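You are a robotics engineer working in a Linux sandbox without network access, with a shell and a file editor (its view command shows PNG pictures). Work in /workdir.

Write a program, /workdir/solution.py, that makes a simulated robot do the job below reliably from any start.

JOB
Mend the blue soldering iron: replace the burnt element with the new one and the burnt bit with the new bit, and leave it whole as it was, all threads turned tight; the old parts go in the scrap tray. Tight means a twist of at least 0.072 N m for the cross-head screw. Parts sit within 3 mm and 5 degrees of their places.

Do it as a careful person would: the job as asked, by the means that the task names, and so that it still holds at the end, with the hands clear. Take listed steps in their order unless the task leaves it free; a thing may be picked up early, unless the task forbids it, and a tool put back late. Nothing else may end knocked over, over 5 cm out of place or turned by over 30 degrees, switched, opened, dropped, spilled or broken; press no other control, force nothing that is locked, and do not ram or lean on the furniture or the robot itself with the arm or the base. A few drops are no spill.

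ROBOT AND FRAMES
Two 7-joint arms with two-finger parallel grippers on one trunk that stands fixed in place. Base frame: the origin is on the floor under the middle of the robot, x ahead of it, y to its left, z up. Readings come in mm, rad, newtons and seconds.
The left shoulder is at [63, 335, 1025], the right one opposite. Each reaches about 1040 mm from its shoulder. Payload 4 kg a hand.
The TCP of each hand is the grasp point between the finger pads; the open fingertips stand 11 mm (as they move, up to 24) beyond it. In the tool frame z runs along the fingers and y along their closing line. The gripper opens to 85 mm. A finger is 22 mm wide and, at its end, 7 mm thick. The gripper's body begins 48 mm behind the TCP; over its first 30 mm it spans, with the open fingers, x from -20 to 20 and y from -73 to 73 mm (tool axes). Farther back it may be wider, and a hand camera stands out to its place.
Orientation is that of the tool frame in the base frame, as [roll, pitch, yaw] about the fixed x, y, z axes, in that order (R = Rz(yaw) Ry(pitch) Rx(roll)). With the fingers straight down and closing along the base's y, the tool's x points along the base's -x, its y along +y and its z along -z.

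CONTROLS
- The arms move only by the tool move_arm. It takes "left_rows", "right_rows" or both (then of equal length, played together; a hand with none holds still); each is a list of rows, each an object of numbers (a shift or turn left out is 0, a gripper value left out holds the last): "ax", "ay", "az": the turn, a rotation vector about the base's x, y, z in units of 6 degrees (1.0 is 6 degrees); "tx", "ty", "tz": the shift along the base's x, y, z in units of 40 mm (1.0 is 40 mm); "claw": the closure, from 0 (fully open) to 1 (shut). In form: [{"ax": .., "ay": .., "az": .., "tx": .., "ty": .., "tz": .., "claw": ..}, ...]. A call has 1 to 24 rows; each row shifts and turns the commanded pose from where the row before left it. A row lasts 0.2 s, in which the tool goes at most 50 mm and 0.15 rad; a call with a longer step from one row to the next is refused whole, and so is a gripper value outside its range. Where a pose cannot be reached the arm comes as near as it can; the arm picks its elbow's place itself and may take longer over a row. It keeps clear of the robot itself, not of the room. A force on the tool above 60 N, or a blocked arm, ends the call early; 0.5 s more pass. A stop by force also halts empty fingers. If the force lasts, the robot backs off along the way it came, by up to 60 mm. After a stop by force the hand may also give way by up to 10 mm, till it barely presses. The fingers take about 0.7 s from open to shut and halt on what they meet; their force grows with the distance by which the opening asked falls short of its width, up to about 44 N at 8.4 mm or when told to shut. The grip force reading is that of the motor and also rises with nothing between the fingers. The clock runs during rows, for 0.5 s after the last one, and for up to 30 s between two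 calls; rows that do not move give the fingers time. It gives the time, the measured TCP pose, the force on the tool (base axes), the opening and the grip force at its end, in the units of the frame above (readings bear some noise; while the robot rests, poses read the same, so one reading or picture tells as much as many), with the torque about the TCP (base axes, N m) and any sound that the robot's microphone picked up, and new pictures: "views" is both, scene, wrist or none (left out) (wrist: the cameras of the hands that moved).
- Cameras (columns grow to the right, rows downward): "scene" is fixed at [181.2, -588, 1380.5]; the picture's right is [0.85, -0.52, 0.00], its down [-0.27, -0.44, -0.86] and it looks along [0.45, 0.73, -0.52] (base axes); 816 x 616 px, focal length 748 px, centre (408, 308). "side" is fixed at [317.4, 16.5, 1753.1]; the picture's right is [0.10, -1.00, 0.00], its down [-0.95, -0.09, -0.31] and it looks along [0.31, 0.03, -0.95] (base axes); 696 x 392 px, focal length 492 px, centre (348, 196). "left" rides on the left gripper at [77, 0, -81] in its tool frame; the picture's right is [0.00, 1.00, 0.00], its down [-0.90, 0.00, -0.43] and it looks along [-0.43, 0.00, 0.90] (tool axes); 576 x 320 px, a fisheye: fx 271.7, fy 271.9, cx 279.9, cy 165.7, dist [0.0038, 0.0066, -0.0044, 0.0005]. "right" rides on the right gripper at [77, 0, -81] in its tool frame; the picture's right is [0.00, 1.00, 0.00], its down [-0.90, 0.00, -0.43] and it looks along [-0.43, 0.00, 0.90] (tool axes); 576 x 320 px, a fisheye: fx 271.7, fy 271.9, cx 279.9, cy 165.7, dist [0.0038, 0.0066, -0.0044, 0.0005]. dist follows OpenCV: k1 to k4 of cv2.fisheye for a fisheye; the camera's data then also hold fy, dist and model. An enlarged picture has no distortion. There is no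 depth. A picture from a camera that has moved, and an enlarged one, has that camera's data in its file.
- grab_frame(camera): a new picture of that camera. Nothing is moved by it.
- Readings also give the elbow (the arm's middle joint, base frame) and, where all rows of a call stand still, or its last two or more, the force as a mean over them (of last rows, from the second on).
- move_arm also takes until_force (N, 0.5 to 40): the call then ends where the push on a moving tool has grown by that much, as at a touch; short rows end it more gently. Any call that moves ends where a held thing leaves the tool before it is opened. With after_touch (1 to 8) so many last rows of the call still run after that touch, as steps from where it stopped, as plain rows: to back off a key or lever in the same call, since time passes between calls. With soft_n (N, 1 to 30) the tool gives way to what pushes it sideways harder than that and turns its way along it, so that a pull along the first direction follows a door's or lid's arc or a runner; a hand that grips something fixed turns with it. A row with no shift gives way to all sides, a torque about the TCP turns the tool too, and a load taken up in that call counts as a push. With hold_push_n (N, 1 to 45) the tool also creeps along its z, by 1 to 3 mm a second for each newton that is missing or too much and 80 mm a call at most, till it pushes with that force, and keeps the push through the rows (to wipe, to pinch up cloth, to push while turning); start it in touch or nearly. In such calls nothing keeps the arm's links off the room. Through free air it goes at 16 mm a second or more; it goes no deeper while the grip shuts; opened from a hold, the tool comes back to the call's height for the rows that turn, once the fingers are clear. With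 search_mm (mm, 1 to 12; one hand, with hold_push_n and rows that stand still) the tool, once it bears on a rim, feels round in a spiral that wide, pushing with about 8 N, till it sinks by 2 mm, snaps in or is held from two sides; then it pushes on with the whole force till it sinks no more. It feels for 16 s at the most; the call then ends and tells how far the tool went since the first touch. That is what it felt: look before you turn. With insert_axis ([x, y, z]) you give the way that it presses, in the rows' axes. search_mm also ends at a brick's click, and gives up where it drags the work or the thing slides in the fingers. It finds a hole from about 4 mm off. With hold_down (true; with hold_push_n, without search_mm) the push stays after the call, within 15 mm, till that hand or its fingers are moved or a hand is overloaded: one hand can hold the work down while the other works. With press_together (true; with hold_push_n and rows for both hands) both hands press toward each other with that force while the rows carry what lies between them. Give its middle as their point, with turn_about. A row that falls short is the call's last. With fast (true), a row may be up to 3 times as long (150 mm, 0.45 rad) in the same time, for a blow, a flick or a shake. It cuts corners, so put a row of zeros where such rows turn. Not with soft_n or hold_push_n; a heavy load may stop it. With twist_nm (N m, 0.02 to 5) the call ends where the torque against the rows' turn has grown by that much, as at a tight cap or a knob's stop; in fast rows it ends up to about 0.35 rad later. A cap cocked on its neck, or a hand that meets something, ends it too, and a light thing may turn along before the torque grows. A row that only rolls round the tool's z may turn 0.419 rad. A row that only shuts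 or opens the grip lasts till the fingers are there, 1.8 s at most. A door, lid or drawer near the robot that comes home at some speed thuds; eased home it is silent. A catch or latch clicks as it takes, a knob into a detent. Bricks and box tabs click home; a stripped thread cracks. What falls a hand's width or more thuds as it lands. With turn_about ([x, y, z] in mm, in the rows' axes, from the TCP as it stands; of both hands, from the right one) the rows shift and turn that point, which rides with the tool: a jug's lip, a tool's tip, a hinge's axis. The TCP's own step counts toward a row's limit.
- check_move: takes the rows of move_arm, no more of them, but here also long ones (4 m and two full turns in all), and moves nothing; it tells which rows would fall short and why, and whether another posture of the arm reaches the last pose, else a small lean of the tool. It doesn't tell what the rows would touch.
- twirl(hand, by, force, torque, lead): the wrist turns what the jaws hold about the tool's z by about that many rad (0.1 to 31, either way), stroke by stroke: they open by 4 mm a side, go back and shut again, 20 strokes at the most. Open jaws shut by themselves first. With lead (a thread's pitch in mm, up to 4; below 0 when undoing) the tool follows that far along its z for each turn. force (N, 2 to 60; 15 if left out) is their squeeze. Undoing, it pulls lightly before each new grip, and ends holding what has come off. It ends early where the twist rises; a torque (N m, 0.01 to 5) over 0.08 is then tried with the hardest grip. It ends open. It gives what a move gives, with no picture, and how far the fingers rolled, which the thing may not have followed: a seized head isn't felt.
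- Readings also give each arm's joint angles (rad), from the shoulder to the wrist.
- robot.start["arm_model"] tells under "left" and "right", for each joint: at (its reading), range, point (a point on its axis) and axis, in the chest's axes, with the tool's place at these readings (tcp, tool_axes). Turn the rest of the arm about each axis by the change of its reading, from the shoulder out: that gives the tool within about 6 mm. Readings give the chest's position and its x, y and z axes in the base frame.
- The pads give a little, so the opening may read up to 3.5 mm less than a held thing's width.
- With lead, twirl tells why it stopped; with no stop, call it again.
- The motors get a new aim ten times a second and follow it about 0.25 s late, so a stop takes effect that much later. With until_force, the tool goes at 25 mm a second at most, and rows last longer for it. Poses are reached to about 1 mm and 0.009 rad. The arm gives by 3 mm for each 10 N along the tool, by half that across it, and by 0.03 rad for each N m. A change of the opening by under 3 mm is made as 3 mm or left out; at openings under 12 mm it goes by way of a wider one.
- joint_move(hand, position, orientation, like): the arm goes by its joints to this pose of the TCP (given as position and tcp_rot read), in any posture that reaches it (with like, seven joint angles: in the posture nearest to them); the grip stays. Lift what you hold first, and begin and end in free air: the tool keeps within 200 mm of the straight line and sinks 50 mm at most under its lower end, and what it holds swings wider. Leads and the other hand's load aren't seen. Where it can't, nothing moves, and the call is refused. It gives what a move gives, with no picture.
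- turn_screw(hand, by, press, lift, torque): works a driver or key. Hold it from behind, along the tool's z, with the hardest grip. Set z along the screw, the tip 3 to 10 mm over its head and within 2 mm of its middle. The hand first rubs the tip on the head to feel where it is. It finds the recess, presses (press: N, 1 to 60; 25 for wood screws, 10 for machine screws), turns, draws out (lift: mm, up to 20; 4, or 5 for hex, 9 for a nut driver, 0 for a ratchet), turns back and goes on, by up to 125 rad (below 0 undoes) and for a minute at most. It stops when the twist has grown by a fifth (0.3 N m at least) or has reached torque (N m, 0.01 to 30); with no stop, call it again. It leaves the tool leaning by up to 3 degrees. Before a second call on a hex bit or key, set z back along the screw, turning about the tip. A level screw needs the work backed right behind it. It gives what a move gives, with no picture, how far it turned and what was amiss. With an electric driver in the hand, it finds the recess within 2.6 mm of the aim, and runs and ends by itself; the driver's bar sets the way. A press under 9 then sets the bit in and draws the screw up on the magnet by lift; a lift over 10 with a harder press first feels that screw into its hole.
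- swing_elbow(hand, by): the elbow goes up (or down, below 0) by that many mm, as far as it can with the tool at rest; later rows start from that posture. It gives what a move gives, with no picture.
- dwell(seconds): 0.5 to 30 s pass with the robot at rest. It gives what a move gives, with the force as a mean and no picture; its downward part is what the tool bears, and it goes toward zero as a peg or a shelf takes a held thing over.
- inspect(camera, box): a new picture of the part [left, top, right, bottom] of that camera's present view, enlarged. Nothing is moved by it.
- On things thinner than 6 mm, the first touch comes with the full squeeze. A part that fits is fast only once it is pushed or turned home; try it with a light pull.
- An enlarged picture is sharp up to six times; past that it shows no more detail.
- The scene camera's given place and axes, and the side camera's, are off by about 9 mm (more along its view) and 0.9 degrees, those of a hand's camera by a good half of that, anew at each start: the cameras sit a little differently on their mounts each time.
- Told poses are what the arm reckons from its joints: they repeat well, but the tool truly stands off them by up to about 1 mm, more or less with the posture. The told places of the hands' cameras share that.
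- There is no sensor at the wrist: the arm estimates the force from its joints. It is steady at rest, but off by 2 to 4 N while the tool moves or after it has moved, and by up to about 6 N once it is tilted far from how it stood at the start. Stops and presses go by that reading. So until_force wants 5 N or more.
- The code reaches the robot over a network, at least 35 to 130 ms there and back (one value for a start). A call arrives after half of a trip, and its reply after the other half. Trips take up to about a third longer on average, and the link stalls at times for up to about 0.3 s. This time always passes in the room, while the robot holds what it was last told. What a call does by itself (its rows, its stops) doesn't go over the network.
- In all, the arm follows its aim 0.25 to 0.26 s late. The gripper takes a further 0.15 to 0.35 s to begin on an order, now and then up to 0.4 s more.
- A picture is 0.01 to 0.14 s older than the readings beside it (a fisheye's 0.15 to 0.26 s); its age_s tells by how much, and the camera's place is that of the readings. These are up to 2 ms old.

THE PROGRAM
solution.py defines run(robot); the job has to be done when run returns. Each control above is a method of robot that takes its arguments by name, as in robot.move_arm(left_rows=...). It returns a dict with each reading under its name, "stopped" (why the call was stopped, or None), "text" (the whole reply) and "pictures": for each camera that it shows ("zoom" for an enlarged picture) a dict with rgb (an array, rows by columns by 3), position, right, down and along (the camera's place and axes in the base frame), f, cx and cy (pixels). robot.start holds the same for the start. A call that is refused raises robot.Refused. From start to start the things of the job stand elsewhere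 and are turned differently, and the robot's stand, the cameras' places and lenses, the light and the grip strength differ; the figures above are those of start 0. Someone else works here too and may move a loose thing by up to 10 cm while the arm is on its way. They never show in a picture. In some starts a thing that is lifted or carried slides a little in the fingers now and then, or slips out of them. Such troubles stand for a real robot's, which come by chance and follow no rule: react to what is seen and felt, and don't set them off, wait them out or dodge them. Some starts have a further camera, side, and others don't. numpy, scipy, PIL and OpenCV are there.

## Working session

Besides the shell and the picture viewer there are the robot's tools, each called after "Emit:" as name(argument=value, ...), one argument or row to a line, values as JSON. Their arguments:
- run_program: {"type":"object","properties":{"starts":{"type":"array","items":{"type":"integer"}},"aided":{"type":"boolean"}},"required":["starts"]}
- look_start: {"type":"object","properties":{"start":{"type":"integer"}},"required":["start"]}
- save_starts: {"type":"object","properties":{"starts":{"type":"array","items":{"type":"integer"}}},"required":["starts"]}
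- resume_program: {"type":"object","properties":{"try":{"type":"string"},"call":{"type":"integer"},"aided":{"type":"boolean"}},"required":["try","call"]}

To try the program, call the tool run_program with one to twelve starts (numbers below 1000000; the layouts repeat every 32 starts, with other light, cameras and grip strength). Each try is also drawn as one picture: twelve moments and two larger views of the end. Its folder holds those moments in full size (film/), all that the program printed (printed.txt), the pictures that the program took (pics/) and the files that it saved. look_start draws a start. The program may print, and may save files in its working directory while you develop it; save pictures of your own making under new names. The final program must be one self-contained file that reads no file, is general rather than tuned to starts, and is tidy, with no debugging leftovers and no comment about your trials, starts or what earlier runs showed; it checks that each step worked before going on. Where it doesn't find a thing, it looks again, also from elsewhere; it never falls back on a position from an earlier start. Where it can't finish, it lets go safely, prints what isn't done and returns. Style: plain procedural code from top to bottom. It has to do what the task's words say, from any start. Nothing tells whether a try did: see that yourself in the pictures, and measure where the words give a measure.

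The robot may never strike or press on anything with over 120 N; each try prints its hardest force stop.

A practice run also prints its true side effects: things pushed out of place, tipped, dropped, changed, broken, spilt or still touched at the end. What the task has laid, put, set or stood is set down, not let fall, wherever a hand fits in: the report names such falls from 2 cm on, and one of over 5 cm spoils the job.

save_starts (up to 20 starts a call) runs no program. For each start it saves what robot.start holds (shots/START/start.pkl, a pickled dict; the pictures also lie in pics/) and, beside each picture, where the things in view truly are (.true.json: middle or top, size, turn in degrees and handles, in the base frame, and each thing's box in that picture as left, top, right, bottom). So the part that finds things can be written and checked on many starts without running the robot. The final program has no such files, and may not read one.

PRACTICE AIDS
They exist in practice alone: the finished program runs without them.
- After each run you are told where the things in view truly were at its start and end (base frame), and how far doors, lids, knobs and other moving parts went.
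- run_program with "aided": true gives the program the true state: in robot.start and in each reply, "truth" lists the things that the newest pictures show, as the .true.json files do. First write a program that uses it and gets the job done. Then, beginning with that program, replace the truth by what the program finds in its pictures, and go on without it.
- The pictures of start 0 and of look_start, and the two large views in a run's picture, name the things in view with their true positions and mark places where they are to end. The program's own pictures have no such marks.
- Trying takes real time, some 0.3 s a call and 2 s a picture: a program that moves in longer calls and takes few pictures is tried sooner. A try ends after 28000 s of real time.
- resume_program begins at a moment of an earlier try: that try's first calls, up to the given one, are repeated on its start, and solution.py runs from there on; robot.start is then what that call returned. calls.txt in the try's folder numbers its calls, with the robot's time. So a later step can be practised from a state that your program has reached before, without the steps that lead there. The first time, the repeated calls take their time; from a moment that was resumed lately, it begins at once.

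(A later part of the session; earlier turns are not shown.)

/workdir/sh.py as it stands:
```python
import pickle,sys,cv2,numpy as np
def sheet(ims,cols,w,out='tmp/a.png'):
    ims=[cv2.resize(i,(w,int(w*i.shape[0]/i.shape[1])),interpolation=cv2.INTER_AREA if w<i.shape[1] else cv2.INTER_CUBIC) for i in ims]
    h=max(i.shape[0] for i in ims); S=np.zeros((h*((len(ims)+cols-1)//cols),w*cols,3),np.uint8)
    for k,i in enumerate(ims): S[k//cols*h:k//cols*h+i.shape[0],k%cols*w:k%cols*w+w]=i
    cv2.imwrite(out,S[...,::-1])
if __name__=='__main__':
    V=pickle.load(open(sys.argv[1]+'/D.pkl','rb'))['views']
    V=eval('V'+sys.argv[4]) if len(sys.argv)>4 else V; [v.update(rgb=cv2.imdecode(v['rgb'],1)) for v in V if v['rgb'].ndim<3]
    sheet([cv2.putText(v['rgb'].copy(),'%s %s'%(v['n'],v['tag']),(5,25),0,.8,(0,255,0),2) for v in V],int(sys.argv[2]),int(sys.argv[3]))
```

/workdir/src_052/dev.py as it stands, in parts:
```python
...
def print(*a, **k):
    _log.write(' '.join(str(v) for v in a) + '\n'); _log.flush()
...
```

View /workdir/runs/051_start1011/film.png

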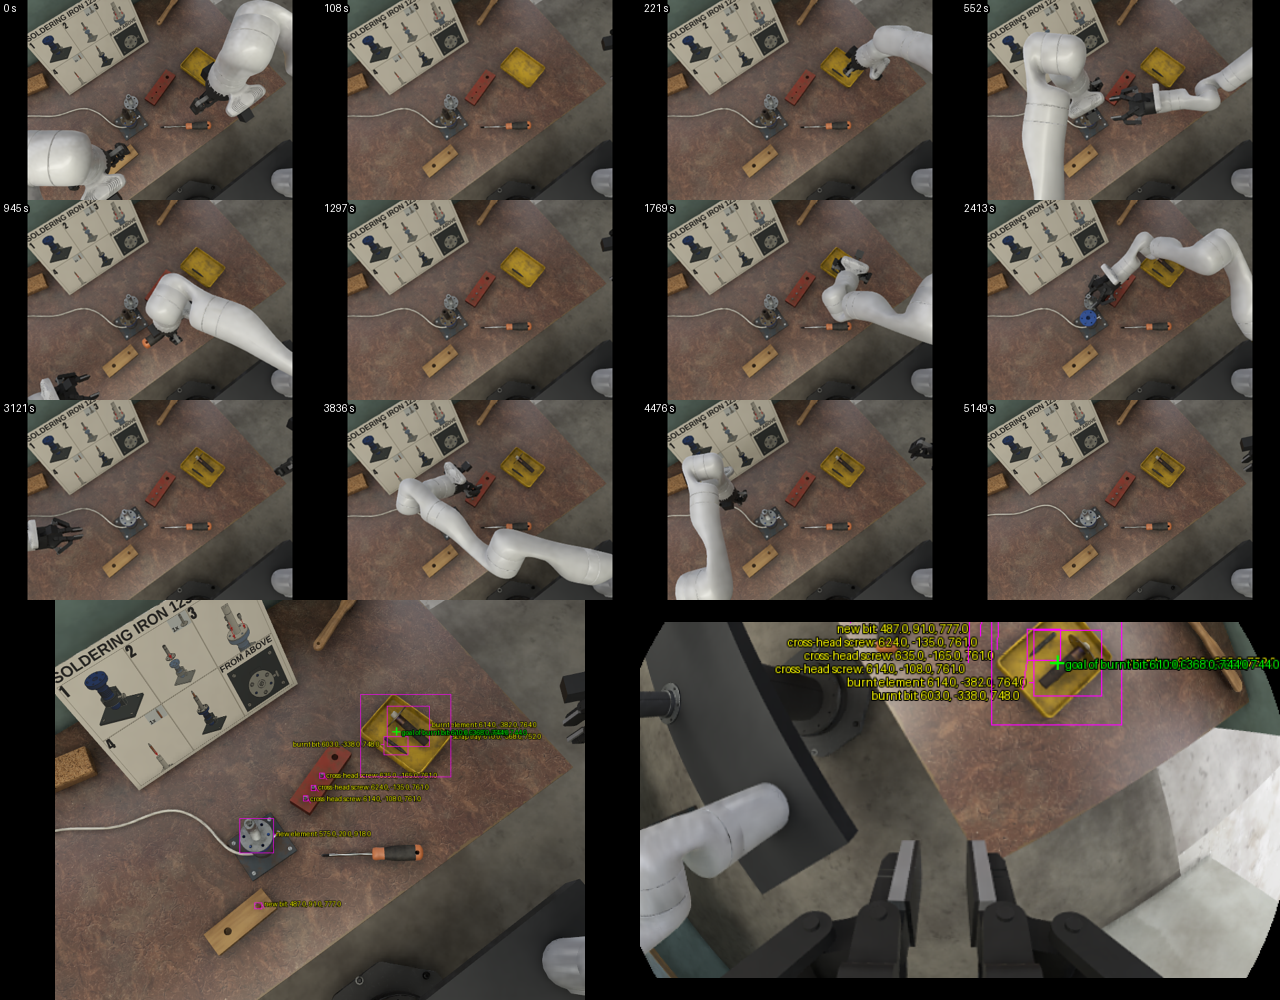

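```bash
cd /workdir && cat pv.py && ls runs/051_start1011 && ls runs/051_start1011/pics | wc -l && ls runs/051_start1011/pics | head -5 && sed -n 1,5p runs/051_start1011/calls.txt | cut -c1-300
```

```text
# pv.py cols width RUN from to : the program's own pictures between two calls
import sys,glob,os,json,cv2
from sh import sheet
cols,w,run=int(sys.argv[1]),int(sys.argv[2]),sys.argv[3]
F=sorted(glob.glob(f'/workdir/runs/{run}/pics/*zoom.png'),key=lambda f:int(os.path.basename(f).split('_')[0]))
C=[int(l.split()[0]) for l in open(f'/workdir/runs/{run}/calls.txt') if 'inspect' in l]; print(len(F),len(C))
P=dict(zip(C,F))
a=sys.argv[4:]
ns=[int(x) for x in a[0].split(',')] if ',' in a[0] or len(a)==1 else [n for n in sorted(P) if int(a[0])<=n<=int(a[1])]
ims=[]
for n in ns:
    j=json.load(open(P[n][:-3]+'json')); print(n,j['position'],j['along'],j['f'])
    ims.append(cv2.putText(cv2.imread(P[n])[...,::-1].copy(),str(n),(5,30),0,1,(0,255,0),2))
sheet(ims,cols,w)
calls.txt
film
film.png
pics
printed.txt
solution.py
938
000_left.json
000_left.png
000_right.json
000_right.png
000_scene.json
1 2.3 s joint_move
2 4.6 s joint_move
3 7.6 s joint_move
4 10.6 s joint_move
5 13.5 s joint_move
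```

```bash
cd /workdir && python - <<'E'
L=[l.split() for l in open('runs/051_start1011/calls.txt')]
import itertools
out=[]
for k,g in itertools.groupby(L,key=lambda l:l[3]):
    g=list(g); out.append((int(g[0][0]),float(g[0][1]),k,len(g)))
s=''
for n,t,k,c in out:
    if 1500<t<3150: s+='%d(%.0f)%s%d '%(n,t,{'joint_move':'J','move_arm':'m','inspect':'P','grab_frame':'G'}.get(k,k),c)
print(s)
E
cat src/p2.py src/p3.py
```

```text
724(1501)P1 725(1503)J5 730(1508)P1 731(1510)J3 734(1515)P1 735(1517)J3 738(1522)P1 739(1525)J3 742(1529)P1 743(1530)J6 749(1536)P1 750(1539)J3 753(1544)P1 754(1547)J1 755(1547)P1 756(1549)J2 758(1551)P1 759(1553)J1 760(1553)P1 761(1556)J6 767(1569)P1 768(1571)J1 769(1572)P1 770(1574)J1 771(1574)P1 772(1577)J1 773(1577)P1 774(1581)J4 778(1589)m1 779(1590)P1 780(1593)J2 782(1596)P1 783(1599)J2 785(1602)P1 786(1605)J4 790(1615)m1 791(1615)P1 792(1618)J1 793(1618)P1 794(1621)J5 799(1630)P1 800(1634)J2 802(1637)P1 803(1640)J2 805(1644)P1 806(1646)J5 811(1656)P1 812(1658)J2 814(1662)P1 815(1665)J6 821(1680)P1 822(1683)J1 823(1684)P1 824(1686)J1 825(1686)P1 826(1690)J4 830(1698)P1 831(1699)J8 839(1720)m1 840(1720)P1 841(1723)J2 843(1727)P1 844(1729)J6 850(1739)P1 851(1740)J8 859(1760)P1 860(1763)J2 862(1766)P1 863(1769)J2 865(1772)P1 866(1775)J1 867(1775)P1 868(1777)J8 876(1795)P1 877(1797)J3 880(1803)P1 881(1806)J4 885(1812)P1 886(1816)J7 893(1828)P1 894(1832)J1 895(1832)m1 896(1833)P1 897(1836)J3 900(1843)m1 901(1843)P1 902(1848)J3 905(1855)P1 906(1858)J2 908(1861)P1 909(1862)J7 916(1876)P1 917(1878)J1 918(1879)P1 919(1882)J6 925(1897)P1 926(1900)J1 927(1901)P1 928(1902)J9 937(1922)P1 938(1926)J7 945(1938)P1 946(1941)J3 949(1948)m1 950(1948)P1 951(1952)J5 956(1963)P1 957(1965)J1 958(1965)P1 959(1967)J1 960(1968)P1 961(1970)J1 962(1970)P1 963(1972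)J7 970(1987)P1 971(1990)J2 973(1993)P1 974(1996)J3 977(2003)m1 978(2003)P1 979(2008)J3 982(2015)P1 983(2016)J3 986(2020)P1 987(2022)J5 992(2032)P1 993(2033)J4 997(2037)P1 998(2038)J6 1004(2050)m1 1005(2050)P1 1006(2054)J1 1007(2054)P1 1008(2057)J1 1009(2057)P1 1010(2060)J1 1011(2060)P1 1012(2063)J1 1013(2063)P1 1014(2064)J5 1019(2078)m1 1020(2078)P1 1021(2082)J1 1022(2083)P1 1023(2085)J4 1027(2090)P1 1028(2093)J3 1031(2099)m1 1032(2100)P1 1033(2103)J4 1037(2109)P1 1038(2112)J1 1039(2112)P1 1040(2114)J6 1046(2127)m1 1047(2127)P1 1048(2130)J1 1049(2131)m1 1050(2132)P1 1051(2135)J1 1052(2136)m1 1053(2136)P1 1054(2139)J1 1055(2140)m1 1056(2140)P1 1057(2144)J3 1060(2150)m1 1061(2151)P1 1062(2154)J3 1065(2161)m1 1066(2161)P1 1067(2164)J2 1069(2168)m1 1070(2168)P1 1071(2171)J6 1077(2184)P1 1078(2185)J3 1081(2190)P1 1082(2191)J6 1088(2202)m1 1089(2203)P1 1090(2206)J2 1092(2210)P1 1093(2213)J1 1094(2213)P1 1095(2217)J1 1096(2218)P1 1097(2220)J2 1099(2223)P1 1100(2227)J1 1101(2227)P1 1102(2231)J6 1108(2242)P1 1109(2244)J7 1116(2260)P1 1117(2263)J1 1118(2263)P1 1119(2265)J10 1129(2292)P1 1130(2293)J3 1133(2297)P1 1134(2299)J3 1137(2303)P1 1138(2306)J1 1139(2306)P1 1140(2310)J1 1141(2310)P1 1142(2312)J1 1143(2313)P1 1144(2315)J1 1145(2316)P1 1146(2318)J1 1147(2318)P1 1148(2323)J3 1151(2334)m1 1152(2336)J5 1157(2346)P1 1158(2348)m5 1163(2355)J9 1172(2373)P2 1174(2382)m4 1178(2389)P1 1179(2392)J3 1182(2401)m1 1183(2404)J2 1185(2407)P1 1186(2409)m7 1193(2418)J3 1196(2421)P2 1198(2426)m10 1208(2439)P1 1209(2443)J1 1210(2445)m1 1211(2448)J2 1213(2451)P1 1214(2453)m1 1215(2454)J1 1216(2455)P1 1217(2456)m1 1218(2458)J6 1224(2469)P1 1225(2470)m9 1234(2482)J10 1244(2504)m2 1246(2506)P1 1247(2510)J7 1254(2531)m1 1255(2532)P1 1256(2536)J5 1261(2545)P1 1262(2548)J8 1270(2565)P1 1271(2568)J1 1272(2568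)P1 1273(2571)J1 1274(2572)P1 1275(2574)J1 1276(2574)P1 1277(2577)J1 1278(2577)P1 1279(2579)J1 1280(2580)P1 1281(2582)J4 1285(2589)P1 1286(2592)J3 1289(2596)P1 1290(2598)J3 1293(2602)P1 1294(2604)J3 1297(2609)P1 1298(2611)J3 1301(2616)P1 1302(2619)J1 1303(2620)P1 1304(2623)J1 1305(2623)P1 1306(2625)J1 1307(2626)P1 1308(2629)J1 1309(2629)P1 1310(2632)J1 1311(2632)P1 1312(2634)J1 1313(2635)P1 1314(2637)J1 1315(2638)P1 1316(2641)J5 1321(2653)m1 1322(2654)P1 1323(2657)J5 1328(2668)P1 1329(2671)J4 1333(2677)P1 1334(2681)J2 1336(2684)P1 1337(2686)J1 1338(2687)P1 1339(2688)J9 1348(2710)m1 1349(2710)P1 1350(2714)J11 1361(2743)P1 1362(2748)J5 1367(2757)P1 1368(2760)J3 1371(2767)m1 1372(2770)J2 1374(2773)P1 1375(2775)m1 1376(2776)J1 1377(2777)P1 1378(2778)m1 1379(2780)J1 1380(2780)P1 1381(2781)m6 1387(2790)J10 1397(2813)m2 1399(2815)P1 1400(2819)J10 1410(2847)P1 1411(2851)J5 1416(2860)P1 1417(2862)J3 1420(2869)m1 1421(2872)J2 1423(2875)P1 1424(2877)m1 1425(2879)J1 1426(2879)P1 1427(2880)m8 1435(2890)J10 1445(2912)m2 1447(2914)P1 1448(2917)J10 1458(2946)P1 1459(2950)J5 1464(2959)P1 1465(2962)J3 1468(2970)m1 1469(2973)J2 1471(2976)P1 1472(2979)J2 1474(2983)m1 1475(2987)J1 1476(2987)P1 1477(2988)m6 1483(2996)J9 1492(3019)m2 1494(3021)P1 1495(3025)J14 1509(3060)P1 1510(3063)J6 1516(3073)P1 1517(3076)J3 1520(3084)m1 1521(3086)J2 1523(3089)P1 1524(3091)m1 1525(3092)J1 1526(3092)P1 1527(3094)m9 1536(3106)J6 1542(3122)m2 1544(3124)P1 1545(3128)J6 1551(3145)P1 1552(3148)J6 


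# ---------------------------------------------------------------- the things' shapes

def rectangle(length, breadth, z, corner=0):
    x, y = length / 2, breadth / 2
    return ([((corner - x, s * y, z), (x - corner, s * y, z)) for s in (-1, 1)]
            + [((s * x, corner - y, z), (s * x, y - corner, z)) for s in (-1, 1)])


def ring(z, radius, bearings):
    return [(*(22 * heading(b))[:2], z, radius) for b in bearings]


# Colours as log(red / green), log(green / blue) and how far they may be off.
COLOURS = {"yellow": (0.21, 1.04, 0.5), "red": (0.7, 0.24, 0.33), "wood": (0.25, 0.45, 0.2),
           "orange": (0.42, 0.35, 0.2), "blue": (-0.3, -0.55, 0.48)}
# profile: the round wall as (z, radius); rims: circles as (x, y, z, radius); details: rims for a close fit;
# edges: lines; spot: a point near its middle; size: how far it reaches from there; grain: the size of its telling
# features; rests: ways to rest on the bench as (tilt, height of the spot, colour of the spot).
SHAPES = {
    "screw": {"profile": [(0, 2.5), (9.5, 2.5), (9.5, 4.5), (19, 4.5)],
              "rims": [(0, 0, 19, 3.7), (0, 0, 9.5, 4.5), (0, 0, 0, 2.2)],
              "spot": (0, 0, 14), "size": 15, "grain": 1, "rests": [(90, 4.5, None)]},
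    "head": {"rims": [(0, 0, 18.8, 2.8), (0, 0, 9.5, 4.5)]},
    "bit": {"profile": [(0, 4), (46.5, 4), (62, 0.8)], "rims": [(0, 0, 0, 4)],
            "spot": (0, 0, 50), "size": 45, "grain": 2.5,
            "rests": [(0, 50, None), (90, 4, None), (79, 8, None), (98, 3, None)]},
    "element": {"profile": [(0, 6), (11, 6), (11, 30), (12.5, 30), (12.5, 9.15), (99, 9.15)],
                "rims": [(0, 0, 0, 5.7), (0, 0, 12.5, 30), (0, 0, 99, 9.15)],
                "details": [(0, 0, 11, 30), (0, 0, 12.5, 9.15), (0, 0, 99, 4.4)] + ring(12.5, 2.9, range(0, 360, 60)),
                "spot": (0, 0, 50), "size": 55, "grain": 4.5,
                "rests": [(0, 50, None), (103.5, 20, None), (24, 48, None), (85, 34, None)]},
    "driver": {"profile": [(1, 7), (4, 12.5), (7, 15.3), (11, 16.3), (50, 16.3), (62, 15.3), (79, 12.4), (85, 12),
                           (94.5, 13.1), (97.5, 12.7), (100.5, 11.5), (103.1, 8), (104, 3), (188.5, 3), (188.5, 2.55),
                           (200.5, 2.55), (204, 0.9)],
               "rims": [(0, 0, 16, 16.3), (0, 0, 79, 12.4), (0, 0, 101, 11), (0, 0, 188.5, 3), (0, 0, 204, 0.9)],
               "spot": (0, 0, 92), "size": 112, "grain": 5, "rests": [(91.8, 13, "orange")]},
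    "iron": {"profile": [(-14, 30), (-2, 30)], "rims": [(0, 0, -2, 30), (0, 0, -14, 30)],
             "spot": (0, 0, 0), "size": 40, "grain": 5, "rests": [(0, 142, None)]},
    "tray": {"edges": rectangle(160, 120, 25, 10),
             "spot": (0, 0, 4), "size": 100, "grain": 6, "rests": [(0, 4, "yellow")]},
    "rack": {"edges": rectangle(160, 50, 22), "rims": [(x, 0, 22, 2.7) for x in (-60, -30, 0)] + [(52, 0, 22, 7.1)],
             "spot": (15, 0, 22), "size": 90, "grain": 5, "rests": [(0, 22, "red")]},
    "spares": {"edges": rectangle(140, 50, 22), "rims": [(-30, 0, 22, 7.3), (45, 0, 22, 5)],
               "spot": (0, 0, 22), "size": 75, "grain": 5, "rests": [(0, 22, "wood")]},
    "leaflet": {},
    "pivot": {},
    "pad": {"edges": [((0, y, -15), (0, y, 15)) for y in (-2.5, 2.5)]
            + [((0, -2, z), (0, 2, z)) for z in (-17, 17)] * 2},
}
SMALL = ("screw", "bit")
THICKNESS = {"screw": 9, "bit": 8, "element": 18, "driver": 27}
# Room that a thing takes up: walls from a to b in its frame, their half width and their height above the line.
BULK = {
    "screw": [((0, 0, 3), (0, 0, 15), 4.5, 4)],
    "bit": [((0, 0, 4), (0, 0, 58), 4, 4)],
    "element": [((0, 0, 9), (0, 0, 90), 11, 9)]
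    + [((0, 0, 11), 21 * heading(b) + 11 * UP, 9, 1) for b in range(0, 360, 45)],
    "driver": [((0, 0, 17), (0, 0, 87), 17, 17), ((0, 0, 100), (0, 0, 201), 3, 3)],
    "iron": [((0, 0, 0), (0, 0, 0), 30, 0), ((32, -8, 0), (32, 8, 0), 11, -78), ((0, -20, 0), (0, -36, 0), 8, -78)]
    + [((x, -32, 0), (x, 32, 0), 27, -136) for x in (-10, 15, 40)],
    "leaflet": [((x, -300, 0), (x, 140, 0), 25, top) for x, top in ((25, 25), (37, 60), (57, 140), (100, 267))],
    "tray": [(a, b, 3, 28) for a, b in rectangle(154, 114, 0)],
    "rack": [((-55, 0, 0), (55, 0, 0), 24, 22)] + [(a, b, 7, 22) for a, b in rectangle(144, 34, 0)],
    "spares": [((-45, 0, 0), (45, 0, 0), 24, 22)] + [(a, b, 7, 22) for a, b in rectangle(124, 34, 0)],
}
# Flat tops that a loose part may come to rest on: middle and half size in the thing's frame, height over the bench.
TOPS = {"iron": ((15, 0), (50, 55), 6), "tray": ((0, 0), (77, 57), 4), "rack": ((0, 0), (80, 25), 22),
        "spares": ((0, 0), (70, 25), 22)}


# ---------------------------------------------------------------- pictures

MOUNT = np.array([77.0, 0, -81]), about(Y, -25.42) @ about(UP, 90)


def snap(hand, box):
    """An enlarged picture from a hand's camera, taken at rest."""
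    time.sleep(0.3)
    picture = call("inspect", camera=hand, box=[int(v) for v in box])["pictures"]["zoom"]
    return {"hand": hand, "tool": pose(hand), "posture": reading(hand, "joint angles"), "opening": width(hand),
            "box": box, "rgb": picture["rgb"], "f": picture["f"],
            "centre": np.array([picture["cx"], picture["cy"]]) - 0.5}


def look(hand, point, reach):
    """A picture of all that lies within reach of a point."""
    seen = place(invert(join(pose(hand), state["mounts"][hand])), point)
    aside = np.hypot(*seen[:2]) + 1e-6
    middle = 272 * np.arctan2(aside, seen[2]) * seen[:2] / aside + (280, 166)
    half = np.clip(272 * reach / np.linalg.norm(seen), 27, 159)
    middle = np.clip(middle, (half + 90, half), (470 - half, 320 - half))
    return snap(hand, np.r_[middle - half, middle + half])


def camera(view):
    return join(view["tool"], state["mounts"][view["hand"]])


def project(view, points):
    seen = place(invert(camera(view)), points)
    return seen[..., :2] / np.maximum(seen[..., 2:], 1) * view["f"] + view["centre"]


def on_level(view, pixels, height):
    """Where the rays through pixels come down to a height."""
    eye, facing = camera(view)
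    ways = np.concatenate([(pixels - view["centre"]) / view["f"], np.ones_like(pixels[..., :1])], -1) @ facing.T
    return eye + ways * (height - eye[2]) / np.minimum(ways[..., 2:], -0.01)
```

```bash
cd /workdir && cat src/p4.py
```

```text
# ---------------------------------------------------------------- fitting shapes to pictures

@functools.lru_cache(None)
def sample_shape(kind, spacing):
    """Points and tangents on a shape's edges; heights, radii and slopes on its round wall."""
    shape = SHAPES[kind]
    points, tangents, wall = [np.empty((0, 3))], [np.empty((0, 3))], [np.empty((0, 3))]
    for x, y, z, radius in shape.get("rims", []) + (shape.get("details", []) if spacing < 4 else []):
        angles = np.linspace(0, 2 * np.pi, int(6 * radius / spacing + 12 / max(spacing, 2)), endpoint=False)
        out = np.c_[np.cos(angles), np.sin(angles), 0 * angles]
        points.append(out * radius + (x, y, z))
        tangents.append(np.cross(UP, out))
    for a, b in np.array(shape.get("edges", ()), float):
        points.append(np.linspace(a, b, 2 * int(np.linalg.norm(b - a) / spacing) + 3)[1::2])
        tangents.append(unit(b - a) + 0 * points[-1])
    profile = np.array(shape.get("profile", ()), float)
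    for a, b in zip(profile, profile[1:]):
        if b[0] - a[0] > 2.5:
            steps = np.linspace(a, b, 2 * int((b[0] - a[0] + 4) / spacing) + 3)[1::2]
            wall.append(np.c_[steps, np.full(len(steps), (b[1] - a[1]) / (b[0] - a[0]))])
    return np.vstack(points), np.vstack(tangents), np.vstack(wall).T


def outline(view, kind, positions, axes, spacing):
    """For many poses of a shape: the points of its edges and silhouette, their pixels and the lines' normals there."""
    points, tangents, (z, radius, slope) = sample_shape(kind, spacing)
    eye = ((camera(view)[0] - positions)[:, None] @ axes)[:, 0]
    cosine = (radius - slope * (z - eye[:, 2:])) / np.hypot(eye[:, :1], eye[:, 1:2])
    points, tangents = [np.tile(points, (len(eye), 1, 1))], [np.tile(tangents, (len(eye), 1, 1))]
    for sign in (-1, 1):
        angle = np.arctan2(eye[:, 1:2], eye[:, :1]) + sign * np.arccos(np.clip(cosine, -1, 1))
        out = np.stack([np.cos(angle), np.sin(angle), 0 * angle], -1)
        points.append(out * radius[:, None] + z[:, None] * UP)
        tangents.append((out * slope[:, None] + UP) * (np.abs(cosine) < 0.9)[..., None])
    points = np.concatenate(points, 1) @ np.swapaxes(axes, 1, 2) + positions[:, None]
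    pixels = project(view, points)
    along = project(view, points + np.concatenate(tangents, 1) @ np.swapaxes(axes, 1, 2)) - pixels
    return points, pixels, along[..., ::-1] * (1, -1) / (np.linalg.norm(along, axis=-1, keepdims=True) + 1e-6)


def behind_fingers(view, points):
    start = place(invert(view["tool"]), points)
    way = state["mounts"][view["hand"]][0] - start
    tip, half = fingertip(view["opening"]), view["opening"] / 2
    hidden = np.zeros(points.shape[:-1], bool)
    for low, high in (((-11.6, half + 1, tip - 39), (11.6, half + 9, tip - 1)),
                      ((-11.6, half + 8, tip - 39), (11.6, half + 17, tip - 7)),
                      ((-21, half + 1, -90), (21, 76, tip - 39)),
                      ((-38, 0, -120), (38, 45, -55))):
        for mirror in ((1, 1, 1), (1, -1, 1)):
            cuts = (np.array([low, high])[:, None] * mirror - start.reshape(-1, 3)) / (way.reshape(-1, 3) + 1e-9)
            hidden |= (np.maximum(cuts.min(0).max(1), 0) < np.minimum(cuts.max(0).min(1), 1)).reshape(hidden.shape)
    return hidden


def behind_part(view, points, kind, frame):
    if kind in ("rack", "spares"):
        return (np.abs(place(invert(frame), points)) < (68, 24, 21.5)).all(1)
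    if "profile" not in SHAPES[kind]:
        return np.zeros(len(points), bool)
    z, radius = np.array(SHAPES[kind]["profile"], float).T
    start = place(invert(frame), points)
    way = place(invert(frame), camera(view)[0]) - start
    nearest = np.maximum(-(start * way)[:, :2].sum(1) / (way * way)[:, :2].sum(1), 0.003)
    shares = np.c_[(z - start[:, 2:]) / way[:, 2:], nearest]
    limit = np.c_[np.tile(radius, (len(points), 1)), np.interp(start[:, 2] + nearest * way[:, 2], z, radius, 0, 0)]
    out = np.linalg.norm(start[:, None, :2] + shares[..., None] * way[:, None, :2], axis=-1)
    return ((out < limit - 0.3) & (shares > 0.002) & (shares < 1)).any(1)


def sample(image, pixels):
    flat = np.resize(np.clip(pixels, -9, 9999).astype(np.float32), (pixels.size // 2000 + 1, 1000, 2))
    values = cv2.remap(image, flat, None, cv2.INTER_LINEAR).reshape(-1, image.shape[2])
    return values[:pixels.size // 2].reshape(pixels.shape[:-1] + image.shape[2:])


def doubled(normals):
    return np.stack([normals[..., 0] ** 2 - normals[..., 1] ** 2, 2 * normals[..., 0] * normals[..., 1]], -1)


def blurred(view, blur):
    return cv2.GaussianBlur(view["rgb"].astype(np.float32), (0, 0), float(np.clip(blur, 1, 15)))


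def edge_map(view, blur):
    """The direction of the picture's edges as a doubled angle, at a blur of so many pixels."""
    blur = 1.4 ** round(np.log(np.clip(blur, 1, 15)) / np.log(1.4))
    if blur not in view:
        gy, gx = np.gradient(np.sqrt(blurred(view, blur) + 10) * blur, axis=(0, 1))
        view[blur] = (np.dstack([(gx * gx - gy * gy).sum(2), 2 * (gx * gy).sum(2)])
                      / ((gx * gx + gy * gy).sum(2, keepdims=True) + 0.5))
    return view[blur]


def carried(parts, frame):
    """The parts, moved as one body till the first has that pose."""
    return [(parts[0][0], frame)] + [(kind, join(frame, join(invert(parts[0][1]), own))) for kind, own in parts[1:]]


def fit(views, parts, spread, move):
    """Better a move of the parts, so that their outline lies on the edges in the views; gives what refine gives."""
    origin = parts[0][1]
    others = [(kind_of(name), frame) for name, frame in things.items()]
    others += [(kind_of(name), join(pose(hand), grasp)) for hand, (name, grasp) in held.items()
               if kind_of(name) not in dict(parts)]
    others = [(kind, frame) for kind, frame in others
              if all(kind != k or np.linalg.norm(frame[0] - f[0]) > 25 for k, f in parts)]
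    for reach in np.geomspace(1.5, 0.35, 6):
        frame = join(origin, (move[:3], turn(move[3:])))
        moved = carried(parts, frame)
        rates, offsets, weights, scales, shares = [], [], [], [], []
        for view in views:
            lines = [outline(view, kind, f[0][None], f[1][None], 1.5) for kind, f in moved]
            points, pixels, normals = (np.vstack([line[k][0] for line in lines]) for k in range(3))
            shown = normals.any(1) & (pixels > 5).all(1) & (pixels < np.array(view["rgb"].shape[1::-1]) - 6).all(1)
            if parts[0][0] != "pad":
                shown &= ~behind_fingers(view, points)
            for kind, f in moved + others:
                shown &= ~behind_part(view, points, kind, f)
            points, pixels, normals = points[shown], pixels[shown], normals[shown]
            if len(points) < 8:
                continue
            eye, facing = camera(view)
            zoom = view["f"] / ((points - eye) @ facing[:, 2])
            push = np.c_[normals, -((pixels - view["centre"]) * normals).sum(1) / view["f"]] @ facing.T
            offset, weight = nearest_edges(view, pixels, normals, max(2, reach * zoom.mean()))
            rates.append(np.c_[push @ origin[1], np.cross(points - frame[0], push) @ origin[1]])
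            offsets.append(offset / zoom)
            weights.append(weight)
            scales.append(np.maximum(0.2, 0.8 / zoom))
            # Lines that overlap count once.
            shares.append(1 / (np.linalg.norm(pixels[:, None] - pixels, axis=2) < 0.8 * zoom).sum(1))
        if not rates:
            return origin, 0
        rates, offsets, weights, scales, shares = map(np.concatenate, (rates, offsets, weights, scales, shares))
        step = np.zeros(6)
        for scale in np.geomspace(reach, reach / 4, 5):
            trust = weights / (1 + ((offsets - rates @ step) / np.maximum(scale, scales)) ** 2) ** 2 / (4 * scales) ** 2
            step = np.linalg.solve(rates.T @ (rates * trust[:, None]) + np.diag(spread ** -2),
                                   rates.T @ (trust * offsets) - move / spread ** 2)
        move = move + step
    agree = (shares * weights) @ (np.abs(offsets - rates @ step) < 1.5 * scales)
    return join(origin, (move[:3], turn(move[3:]))), agree / max(shares.sum() + 10, 0.25 * len(shown))


def nearest_edges(view, pixels, normals, reach):
    """How far the best edge lies from each pixel along its normal, and how clear it is."""
    image, edges = blurred(view, 1), edge_map(view, 1)
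    steps = np.arange(-reach - 1, reach + 1.01, 0.5)
    across = pixels[:, None] + normals[:, None] * steps[:, None]
    cut = sum(sample(image, across + k * normals[:, None, ::-1] * (1, -1)) for k in (-1.5, 0, 1.5)) / 3
    slope = np.linalg.norm(cut[:, 2:] - cut[:, :-2], axis=2) / np.sqrt(cut[:, 1:-1].mean(2) + 10)
    peak = (slope[:, 1:-1] >= slope[:, 2:]) & (slope[:, 1:-1] > slope[:, :-2])
    merit = np.sqrt(slope[:, 1:-1]) * peak * np.exp(-(steps[2:-2] / reach) ** 2)
    best, each = merit.argmax(1) + 1, np.arange(len(pixels))
    a, b, c = (slope[each, best + k] for k in (-1, 0, 1))
    offset = steps[best + 1] + np.clip(0.25 * (a - c) / np.minimum(a - 2 * b + c, -1e-6), -0.25, 0.25)
    straight = (unit(sample(edges, across[each, best + 1]) + 1e-9) * doubled(normals)).sum(1) > 0.7
    return offset, np.clip(b / 0.8, 0, 1) * peak.any(1) * straight


def rate_poses(views, parts, positions, axes, slack, spacing):
    """How well edges run along the parts' outlines, to within slack, for many poses of the first part."""
    score = np.zeros(len(positions))
    for view in views:
        seen = np.flatnonzero((np.abs(project(view, positions) - 288) < 288 + 1e9 * (len(positions) < 999)).all(1))
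        for some in np.array_split(seen, len(seen) // 3000 + 1) if len(seen) else ():
            edges = edge_map(view, 0.6 * slack * view["f"]
                             / np.linalg.norm(positions[seen[::50]] - camera(view)[0], axis=1).mean())
            for kind, (offset, turned) in carried(parts, (np.zeros(3), np.eye(3))):
                _, pixels, normals = outline(view, kind, positions[some] + axes[some] @ offset,
                                             axes[some] @ turned, spacing)
                score[some] += (sample(edges, pixels) * doubled(normals)).sum((1, 2))
    return score


def refine(views, parts, spread):
    """Move parts as one body, by about spread (mm and degrees, in the first part's axes), onto the edges in the views.

    Gives the first part's pose and the share of the visible outline that lies on edges.
    """
    origin, dice = parts[0][1], np.random.default_rng(0)
    spread = np.maximum(spread, 1e-3) * np.repeat([1, np.pi / 180], 3)
    moves, stride = np.zeros((1, 6)), 1.0
    for slack in np.geomspace(max(spread[:3].max() / 2, 0.6), 0.5, 3):
        moves = np.vstack([moves, moves[dice.integers(len(moves), size=500)] + dice.normal(size=(500, 6)) * stride])
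        shifts, turns = np.split(moves * spread, 2, 1)
        score = rate_poses(views, parts, place(origin, shifts), origin[1] @ turn(turns), slack, max(3, 2 * slack))
        moves = moves[np.argsort(0.01 * score.max() * (moves ** 2).sum(1) - score)[:15]]
        stride *= 0.4
    return fit(views, parts, spread, moves[0] * spread)


def rate_colour(views, points, colour, blur):
    """Above 0 where the views mostly show that colour."""
    score = np.zeros(len(points))
    for view in views:
        rgb = sample(blurred(view, blur * view["f"] / np.linalg.norm(points - camera(view)[0], axis=1).mean()),
                     project(view, points))
        off = np.linalg.norm(-np.diff(np.log(rgb + 5)) - COLOURS[colour][:2], axis=1) / COLOURS[colour][2]
        score += np.maximum(1 - off ** 2, -0.3) * (rgb.min(1) > 0) * ~behind_fingers(view, points)
    return score


def changes(before, view):
    """Where a view shows something that an earlier one from the same pose did not, the known things aside."""
    pixels = np.dstack(np.meshgrid(*map(np.arange, view["rgb"].shape[1::-1])))
    earlier = project(before, on_level(view, pixels, state["bench"]))
    now, then = np.log(blurred(view, 1) + 10), np.log(sample(blurred(before, 1), earlier) + 10)
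    then += np.median(now - then, (0, 1))
    then += cv2.GaussianBlur(np.clip(now - then, -0.15, 0.15), (0, 0), 10)      # shade and glare
    slack = np.ones((5, 5))
    new = np.maximum(now - cv2.dilate(then, slack), cv2.erode(then, slack) - now).max(2) > 0.1
    unmoved = [name for name in TOPS.keys() & things.keys() if close(things[name], state["first places"][name], 6, 4)]
    levels = np.array([on_level(view, pixels[2::4, 2::4], state["bench"] + rise)
                       for rise in np.linspace(2, 16, 24) ** 2])
    off_iron = levels - things["iron"][0]
    known = gaps(levels, 0, unmoved + group("iron") + ["leaflet"], bench=False) < 2
    known |= (np.linalg.norm(off_iron[..., :2], axis=-1) < 34) & (off_iron[..., 2] > -20)
    known = known.any(0) | behind_fingers(view, levels[0]) | (levels[0, ..., 0] < BENCH_EDGE)
    known = cv2.resize(cv2.dilate(known.astype(np.uint8), np.ones((3, 3))), new.shape[::-1])
    return (new & (known == 0) & (earlier > 5).all(2)
            & (earlier < np.array(new.shape[::-1]) - 6).all(2)).astype(np.uint8)


def rate_change(clue, points):
    """1 for the points that lie where a view, the clue, shows something new, else 0."""
    if not clue:
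        return np.ones(points.shape[:-1])
    return sample(np.float32(cv2.dilate(clue["changes"], np.ones((7, 7))))[..., None], project(clue, points))[..., 0]


@functools.lru_cache(None)
def screw_surface():
    """Points on a screw, about its middle; their normals; and whether they are on the thread."""
    profile = np.array([(0, 0), (0, 2.4), (9.5, 2.4), (9.5, 4.5), (18, 4.5), (19, 3.5), (19, 2.8), (16, 0)])
    out = np.array([heading(degrees) for degrees in range(0, 360, 5)])
    rings = [(z, radius, *unit(b - a)) for a, b in zip(profile, profile[1:])
             for z, radius in np.linspace(a, b, int(3 * np.linalg.norm(b - a)) + 2)]
    z, radius, rise, spread = np.repeat(rings, len(out), 0).T[..., None]
    out = np.tile(out, (len(rings), 1))
    return out * radius + (z - 9.5) * UP, out * rise - spread * UP, ((z < 9.5) & (rise > 0)).ravel()


def screw_image(axes, way):
    """How grey a screw looks from a direction, cast on the level of its middle at a pixel to the mm; and its mask."""
    points, normals, thread = screw_surface()
    points, halfway = points @ axes.T, unit(way + UP) @ axes
    facing = normals @ halfway
    facing[thread] = np.hypot(np.maximum(facing[thread], 0), 0.9 * halfway[2])
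    grey = np.clip((facing - 0.6) / 0.3, -0.25, 1) * np.where(thread, 0.72, 1)
    order = np.argsort(points @ way)
    columns, rows = np.clip(2 * (points - np.outer(points[:, 2], way / way[2]))[order, :2] + 41, 0, 81).astype(int).T
    image = np.zeros((82, 82, 2), np.float32)
    image[rows, columns] = np.c_[grey[order], np.ones_like(grey)]
    image, cover = cv2.split(cv2.resize(cv2.GaussianBlur(image, (0, 0), 1.2), (41, 41), interpolation=cv2.INTER_AREA))
    return image, cv2.dilate((cover > 0.3).astype(np.uint8), cv2.getStructuringElement(cv2.MORPH_ELLIPSE, (9, 9)))


def match_screw(views, grid, free):
    """The likeliest pose of a loose screw on the free places of a grid, and its quality.

    Its edges are too faint to go by: only the faces that mirror the ceiling are grey, the others mirror the bench.
    """
    inner, found = np.s_[20:-20, 20:-20], []
    for tilt, height, yaws in ((0, 9.5, [0]), (180, 9.5, [0]), (90, 4.5, range(0, 360, 6))):
        middles = grid + height * UP
        greys = [np.sqrt(sample(blurred(view, 1), project(view, middles))) @ np.float32((-0.6, 0, 1)) for view in views]
        for axes in (about(UP, yaw) @ about(Y, tilt) for yaw in yaws):
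            score = 0
            for view, grey in zip(views, greys):
                image, mask = screw_image(axes, unit(camera(view)[0] - grid.mean((0, 1))))
                match = cv2.matchTemplate(grey, image, cv2.TM_CCOEFF_NORMED, mask=mask)
                score += np.where(np.abs(match) < 0.99, match, 0) * (free & (grey != 0))[inner]
            found.append((score.max() / len(views) - 0.15, middles[inner].reshape(-1, 3)[score.argmax()], axes))
    quality, middle, axes = max(found, key=lambda each: each[0])
    axes = axes if abs(axes[2, 2]) < 0.7 else about(Y, 180)     # upright, it is gripped low whichever end is up
    return (middle - 9.5 * axes[:, 2], axes), quality


def refine_loose(views, parts, spread):
    """Refine the pose of a thing that rests on the bench, turning it about its middle.

    A lying bit's flanks mirror the bench, so its edges at a coarser blur count for its quality too.
    """
    kind, frame = parts[0]
    body = [("pivot", join(frame, (np.array(SHAPES[kind]["spot"]), np.eye(3)))), *parts]
    pivot, quality = refine(views, body, spread)
    frame = carried(body, pivot)[1][1]
    if kind == "bit":
        coarse = rate_poses(views, parts, frame[0][None], frame[1][None], 2, 2.5)[0] / len(views) / 65
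        quality = max(quality, (quality + coarse) / 2)
    return frame, quality


def search(views, parts, middle, reach, clue=None):
    """Find parts, the first of which rests on the bench within reach (x, y) of middle; gives what refine gives.

    Other known things of the same shape are passed over. With a clue, the part has to lie where that shows a change.
    """
    kind, shape = parts[0][0], SHAPES[parts[0][0]]
    spot, grain, found = np.array(shape["spot"], float), shape["grain"], [(None, 0)]
    reach = np.add(reach, 20 * (kind == "screw"))
    grid = np.dstack(np.meshgrid(*[np.arange(m - r, m + r, grain) for m, r in zip(middle, reach)], [state["bench"]]))
    for name in TOPS.keys() & things.keys() if kind in THICKNESS else ():
        offset, half, top = TOPS[name]
        on_top = (np.abs(place(invert(things[name]), grid)[..., :2] - offset) < half).all(2)
        grid[on_top, 2] += top * (kind != "element" or top < 10)
    free = (grid[..., 0] > BENCH_EDGE) & (rate_change(clue, grid + 5 * UP) > 0)
    for name, frame in things.items():
        if kind_of(name) == kind and frame is not parts[0][1]:
            free &= np.linalg.norm((grid - place(frame, spot))[..., :2], axis=2) > min(0.6 * shape["size"], 50)
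    if kind == "screw":
        return match_screw(views, grid, free)
    for tilt, height, colour in shape["rests"]:
        if kind == "element" and max(quality for _, quality in found) > 0.65:
            break
        anchors = grid[free] + height * UP
        if colour:
            score = rate_colour(views, anchors, colour, grain / 3)
            anchors = anchors[np.argsort(-score)[:min(3000, (score > 0).sum())]]
        notch = 100 * grain / shape["size"]
        yaws = np.arange(0, 360, notch / (np.sin(np.radians(tilt)) or 1)) if colour or tilt else (0, 60)
        axes = np.tile([about(UP, yaw) @ about(Y, tilt) for yaw in yaws], (len(anchors), 1, 1))
        positions = np.repeat(anchors, len(yaws), 0) - axes @ spot
        if clue:
            cover = sum(rate_change(clue, positions + z * axes[:, :, 2]) for z in np.linspace(2, 1.1 * spot[2], 10))
            positions, axes = (each[cover >= max(cover.max(initial=0) - 1, 5)] for each in (positions, axes))
        keep = np.argsort(-rate_poses(views, parts, positions, axes, grain, 4 * grain))[:2000]
        positions, axes = positions[keep], axes[keep]
        score = rate_poses(views, parts, positions, axes, 0.8 * grain, grain)
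        for _ in range(min(6, len(score))):
            guess = positions[score.argmax()], axes[score.argmax()]
            apart = np.linalg.norm(positions - guess[0], axis=1) + 30 * np.linalg.norm(axes - guess[1], axis=(1, 2))
            score[apart < 5 * grain] = -1e9
            near = sorted(views, key=lambda view: np.abs(project(view, place(guess, spot)) - (288, 230)).max())[:3]
            spread = ((2, grain / 1.5, 5, notch / 2, 4, 0) if tilt
                      else (grain / 1.5, grain / 1.5, 2, 0, 0, 15 if "profile" in shape else 3))
            found.append(refine_loose(near, carried(parts, guess), spread))
            if "edges" in shape:        # it looks much the same from both ends
                found.append(refine(near, carried(parts, spun(found[-1][0], 180)), (1, 1, 1, 0, 0, 1)))
    return max(found, key=lambda each: each[1])
```

```bash
cd /workdir && cat > cl.py <<'E'
import itertools,sys
L=[l.split() for l in open(f'runs/{sys.argv[1]}/calls.txt')]
s=''
for k,g in itertools.groupby(L,key=lambda l:l[3]):
    g=list(g); n,t,c=int(g[0][0]),float(g[0][1]),len(g)
    if int(sys.argv[2])<=n<=int(sys.argv[3]): s+=('%d'%n if k=='inspect' else '')+'%s%d '%({'joint_move':'J','move_arm':'m','inspect':'P','grab_frame':'G'}.get(k,k),c)
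print(s)
E
python cl.py 051_start1011 480 730; python pv.py 4 380 051_start1011 1361,1367,1374,1377,1380,1399,1410,1416,1423,1426,1447,1458
```

```text
487P1 J7 m1 J2 498P1 m7 J1 507P2 m10 519P1 J2 m1 J2 525P1 m5 J10 541P2 m10 553P1 m1 555P1 m1 557P1 J15 m2 575P1 J1 577P1 J2 580P1 J5 586P1 J1 588P1 J3 m1 593P1 J5 599P1 J3 603P1 J3 607P1 J6 614P1 J6 621P1 J10 m1 633P1 J2 636P1 J2 639P1 J4 644P1 J2 647P1 J1 649P1 J1 651P1 J8 660P1 J1 662P1 J1 m1 665P1 J1 667P1 J1 669P1 J5 675P1 J7 683P1 J3 687P1 J3 691P1 J7 m1 700P1 J7 708P1 J3 712P1 J3 716P1 J3 720P1 J3 724P1 J5 730P1 
465 465
1361 [677.6, 26.6, 1058.8] [-0.2493, -0.0969, -0.9636] 710.8
1367 [578.4, -75.7, 971.3] [0.2117, 0.2538, -0.9438] 558.2
1374 [629.6, -72.8, 923.2] [-0.0407, 0.3337, -0.9418] 1048.4
1377 [640.5, -73.3, 922.9] [-0.1025, 0.3203, -0.9418] 1059.4
1380 [639.0, -77.3, 923.2] [-0.0875, 0.3251, -0.9416] 1055.7
1399 [651.6, -186.6, 964.0] [-0.1719, 0.4631, -0.8695] 371.7
1410 [676.8, 27.0, 1058.9] [-0.2485, -0.0962, -0.9638] 715.0
1416 [579.0, -75.9, 970.8] [0.2074, 0.256, -0.9442] 560.8
1423 [628.5, -72.9, 922.7] [-0.0421, 0.3312, -0.9427] 1048.4
1426 [624.7, -77.7, 923.8] [-0.0015, 0.333, -0.9429] 1060.3
1447 [651.7, -186.5, 963.2] [-0.1751, 0.4592, -0.871] 371.7
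1458 [677.5, 28.1, 1058.6] [-0.2473, -0.0929, -0.9645] 712.0
```

View /workdir/tmp/a.png

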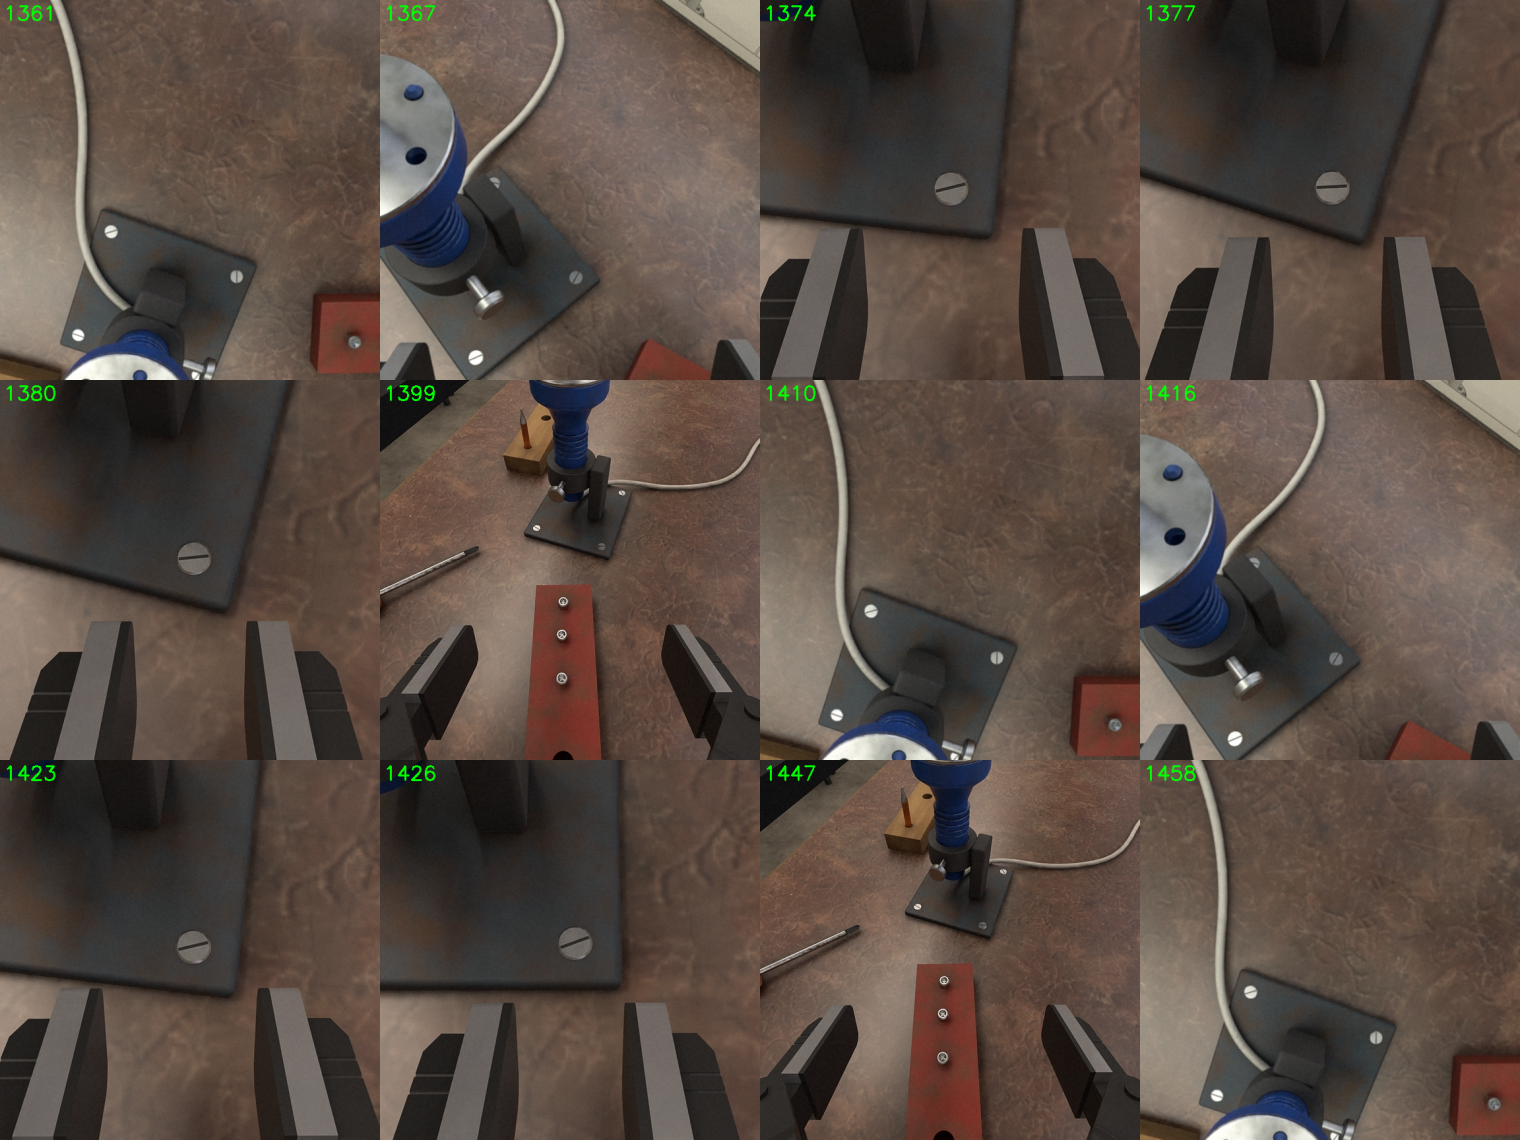

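```bash
cd /workdir && python pv.py 4 380 051_start1011 487,507,508,519,541,542,553,555,557,1210,1213,1247 2>&1 | tail -13 || true; python cl.py 051_start1011 420 490
```

```text
507 [661.4, -262.1, 911.3] [-0.1542, 0.6338, -0.758] 373.4
508 [661.4, -262.2, 911.3] [-0.1543, 0.6338, -0.758] 1120.0
519 [657.6, -244.7, 908.0] [-0.1552, 0.6318, -0.7595] 373.3
541 [502.3, -126.4, 899.9] [0.7171, -0.2083, -0.6651] 363.5
542 [502.4, -126.4, 900.0] [0.717, -0.2082, -0.6652] 1108.7
553 [519.2, -130.2, 889.2] [0.7143, -0.2109, -0.6673] 361.8
555 [505.2, -126.2, 923.3] [0.7143, -0.2112, -0.6672] 365.1
557 [491.9, -122.3, 957.4] [0.7144, -0.2113, -0.667] 366.8
Traceback (most recent call last):
  File "/workdir/pv.py", line 12, in <module>
    j=json.load(open(P[n][:-3]+'json')); print(n,j['position'],j['along'],j['f'])
                     ~^^^
KeyError: 1210
420P1 m1 J6 m1 J6 435P1 J3 439P1 m5 J5 450P1 m4 455P1 J1 m1 J7 465P1 m6 J3 475P2 m10 487P1 J7 
```

```bash
cd /workdir && python pv.py 3 520 051_start1011 487,519,541,553,555,557 2>&1 | tail -1
```

```text
557 [491.9, -122.3, 957.4] [0.7144, -0.2113, -0.667] 366.8
```

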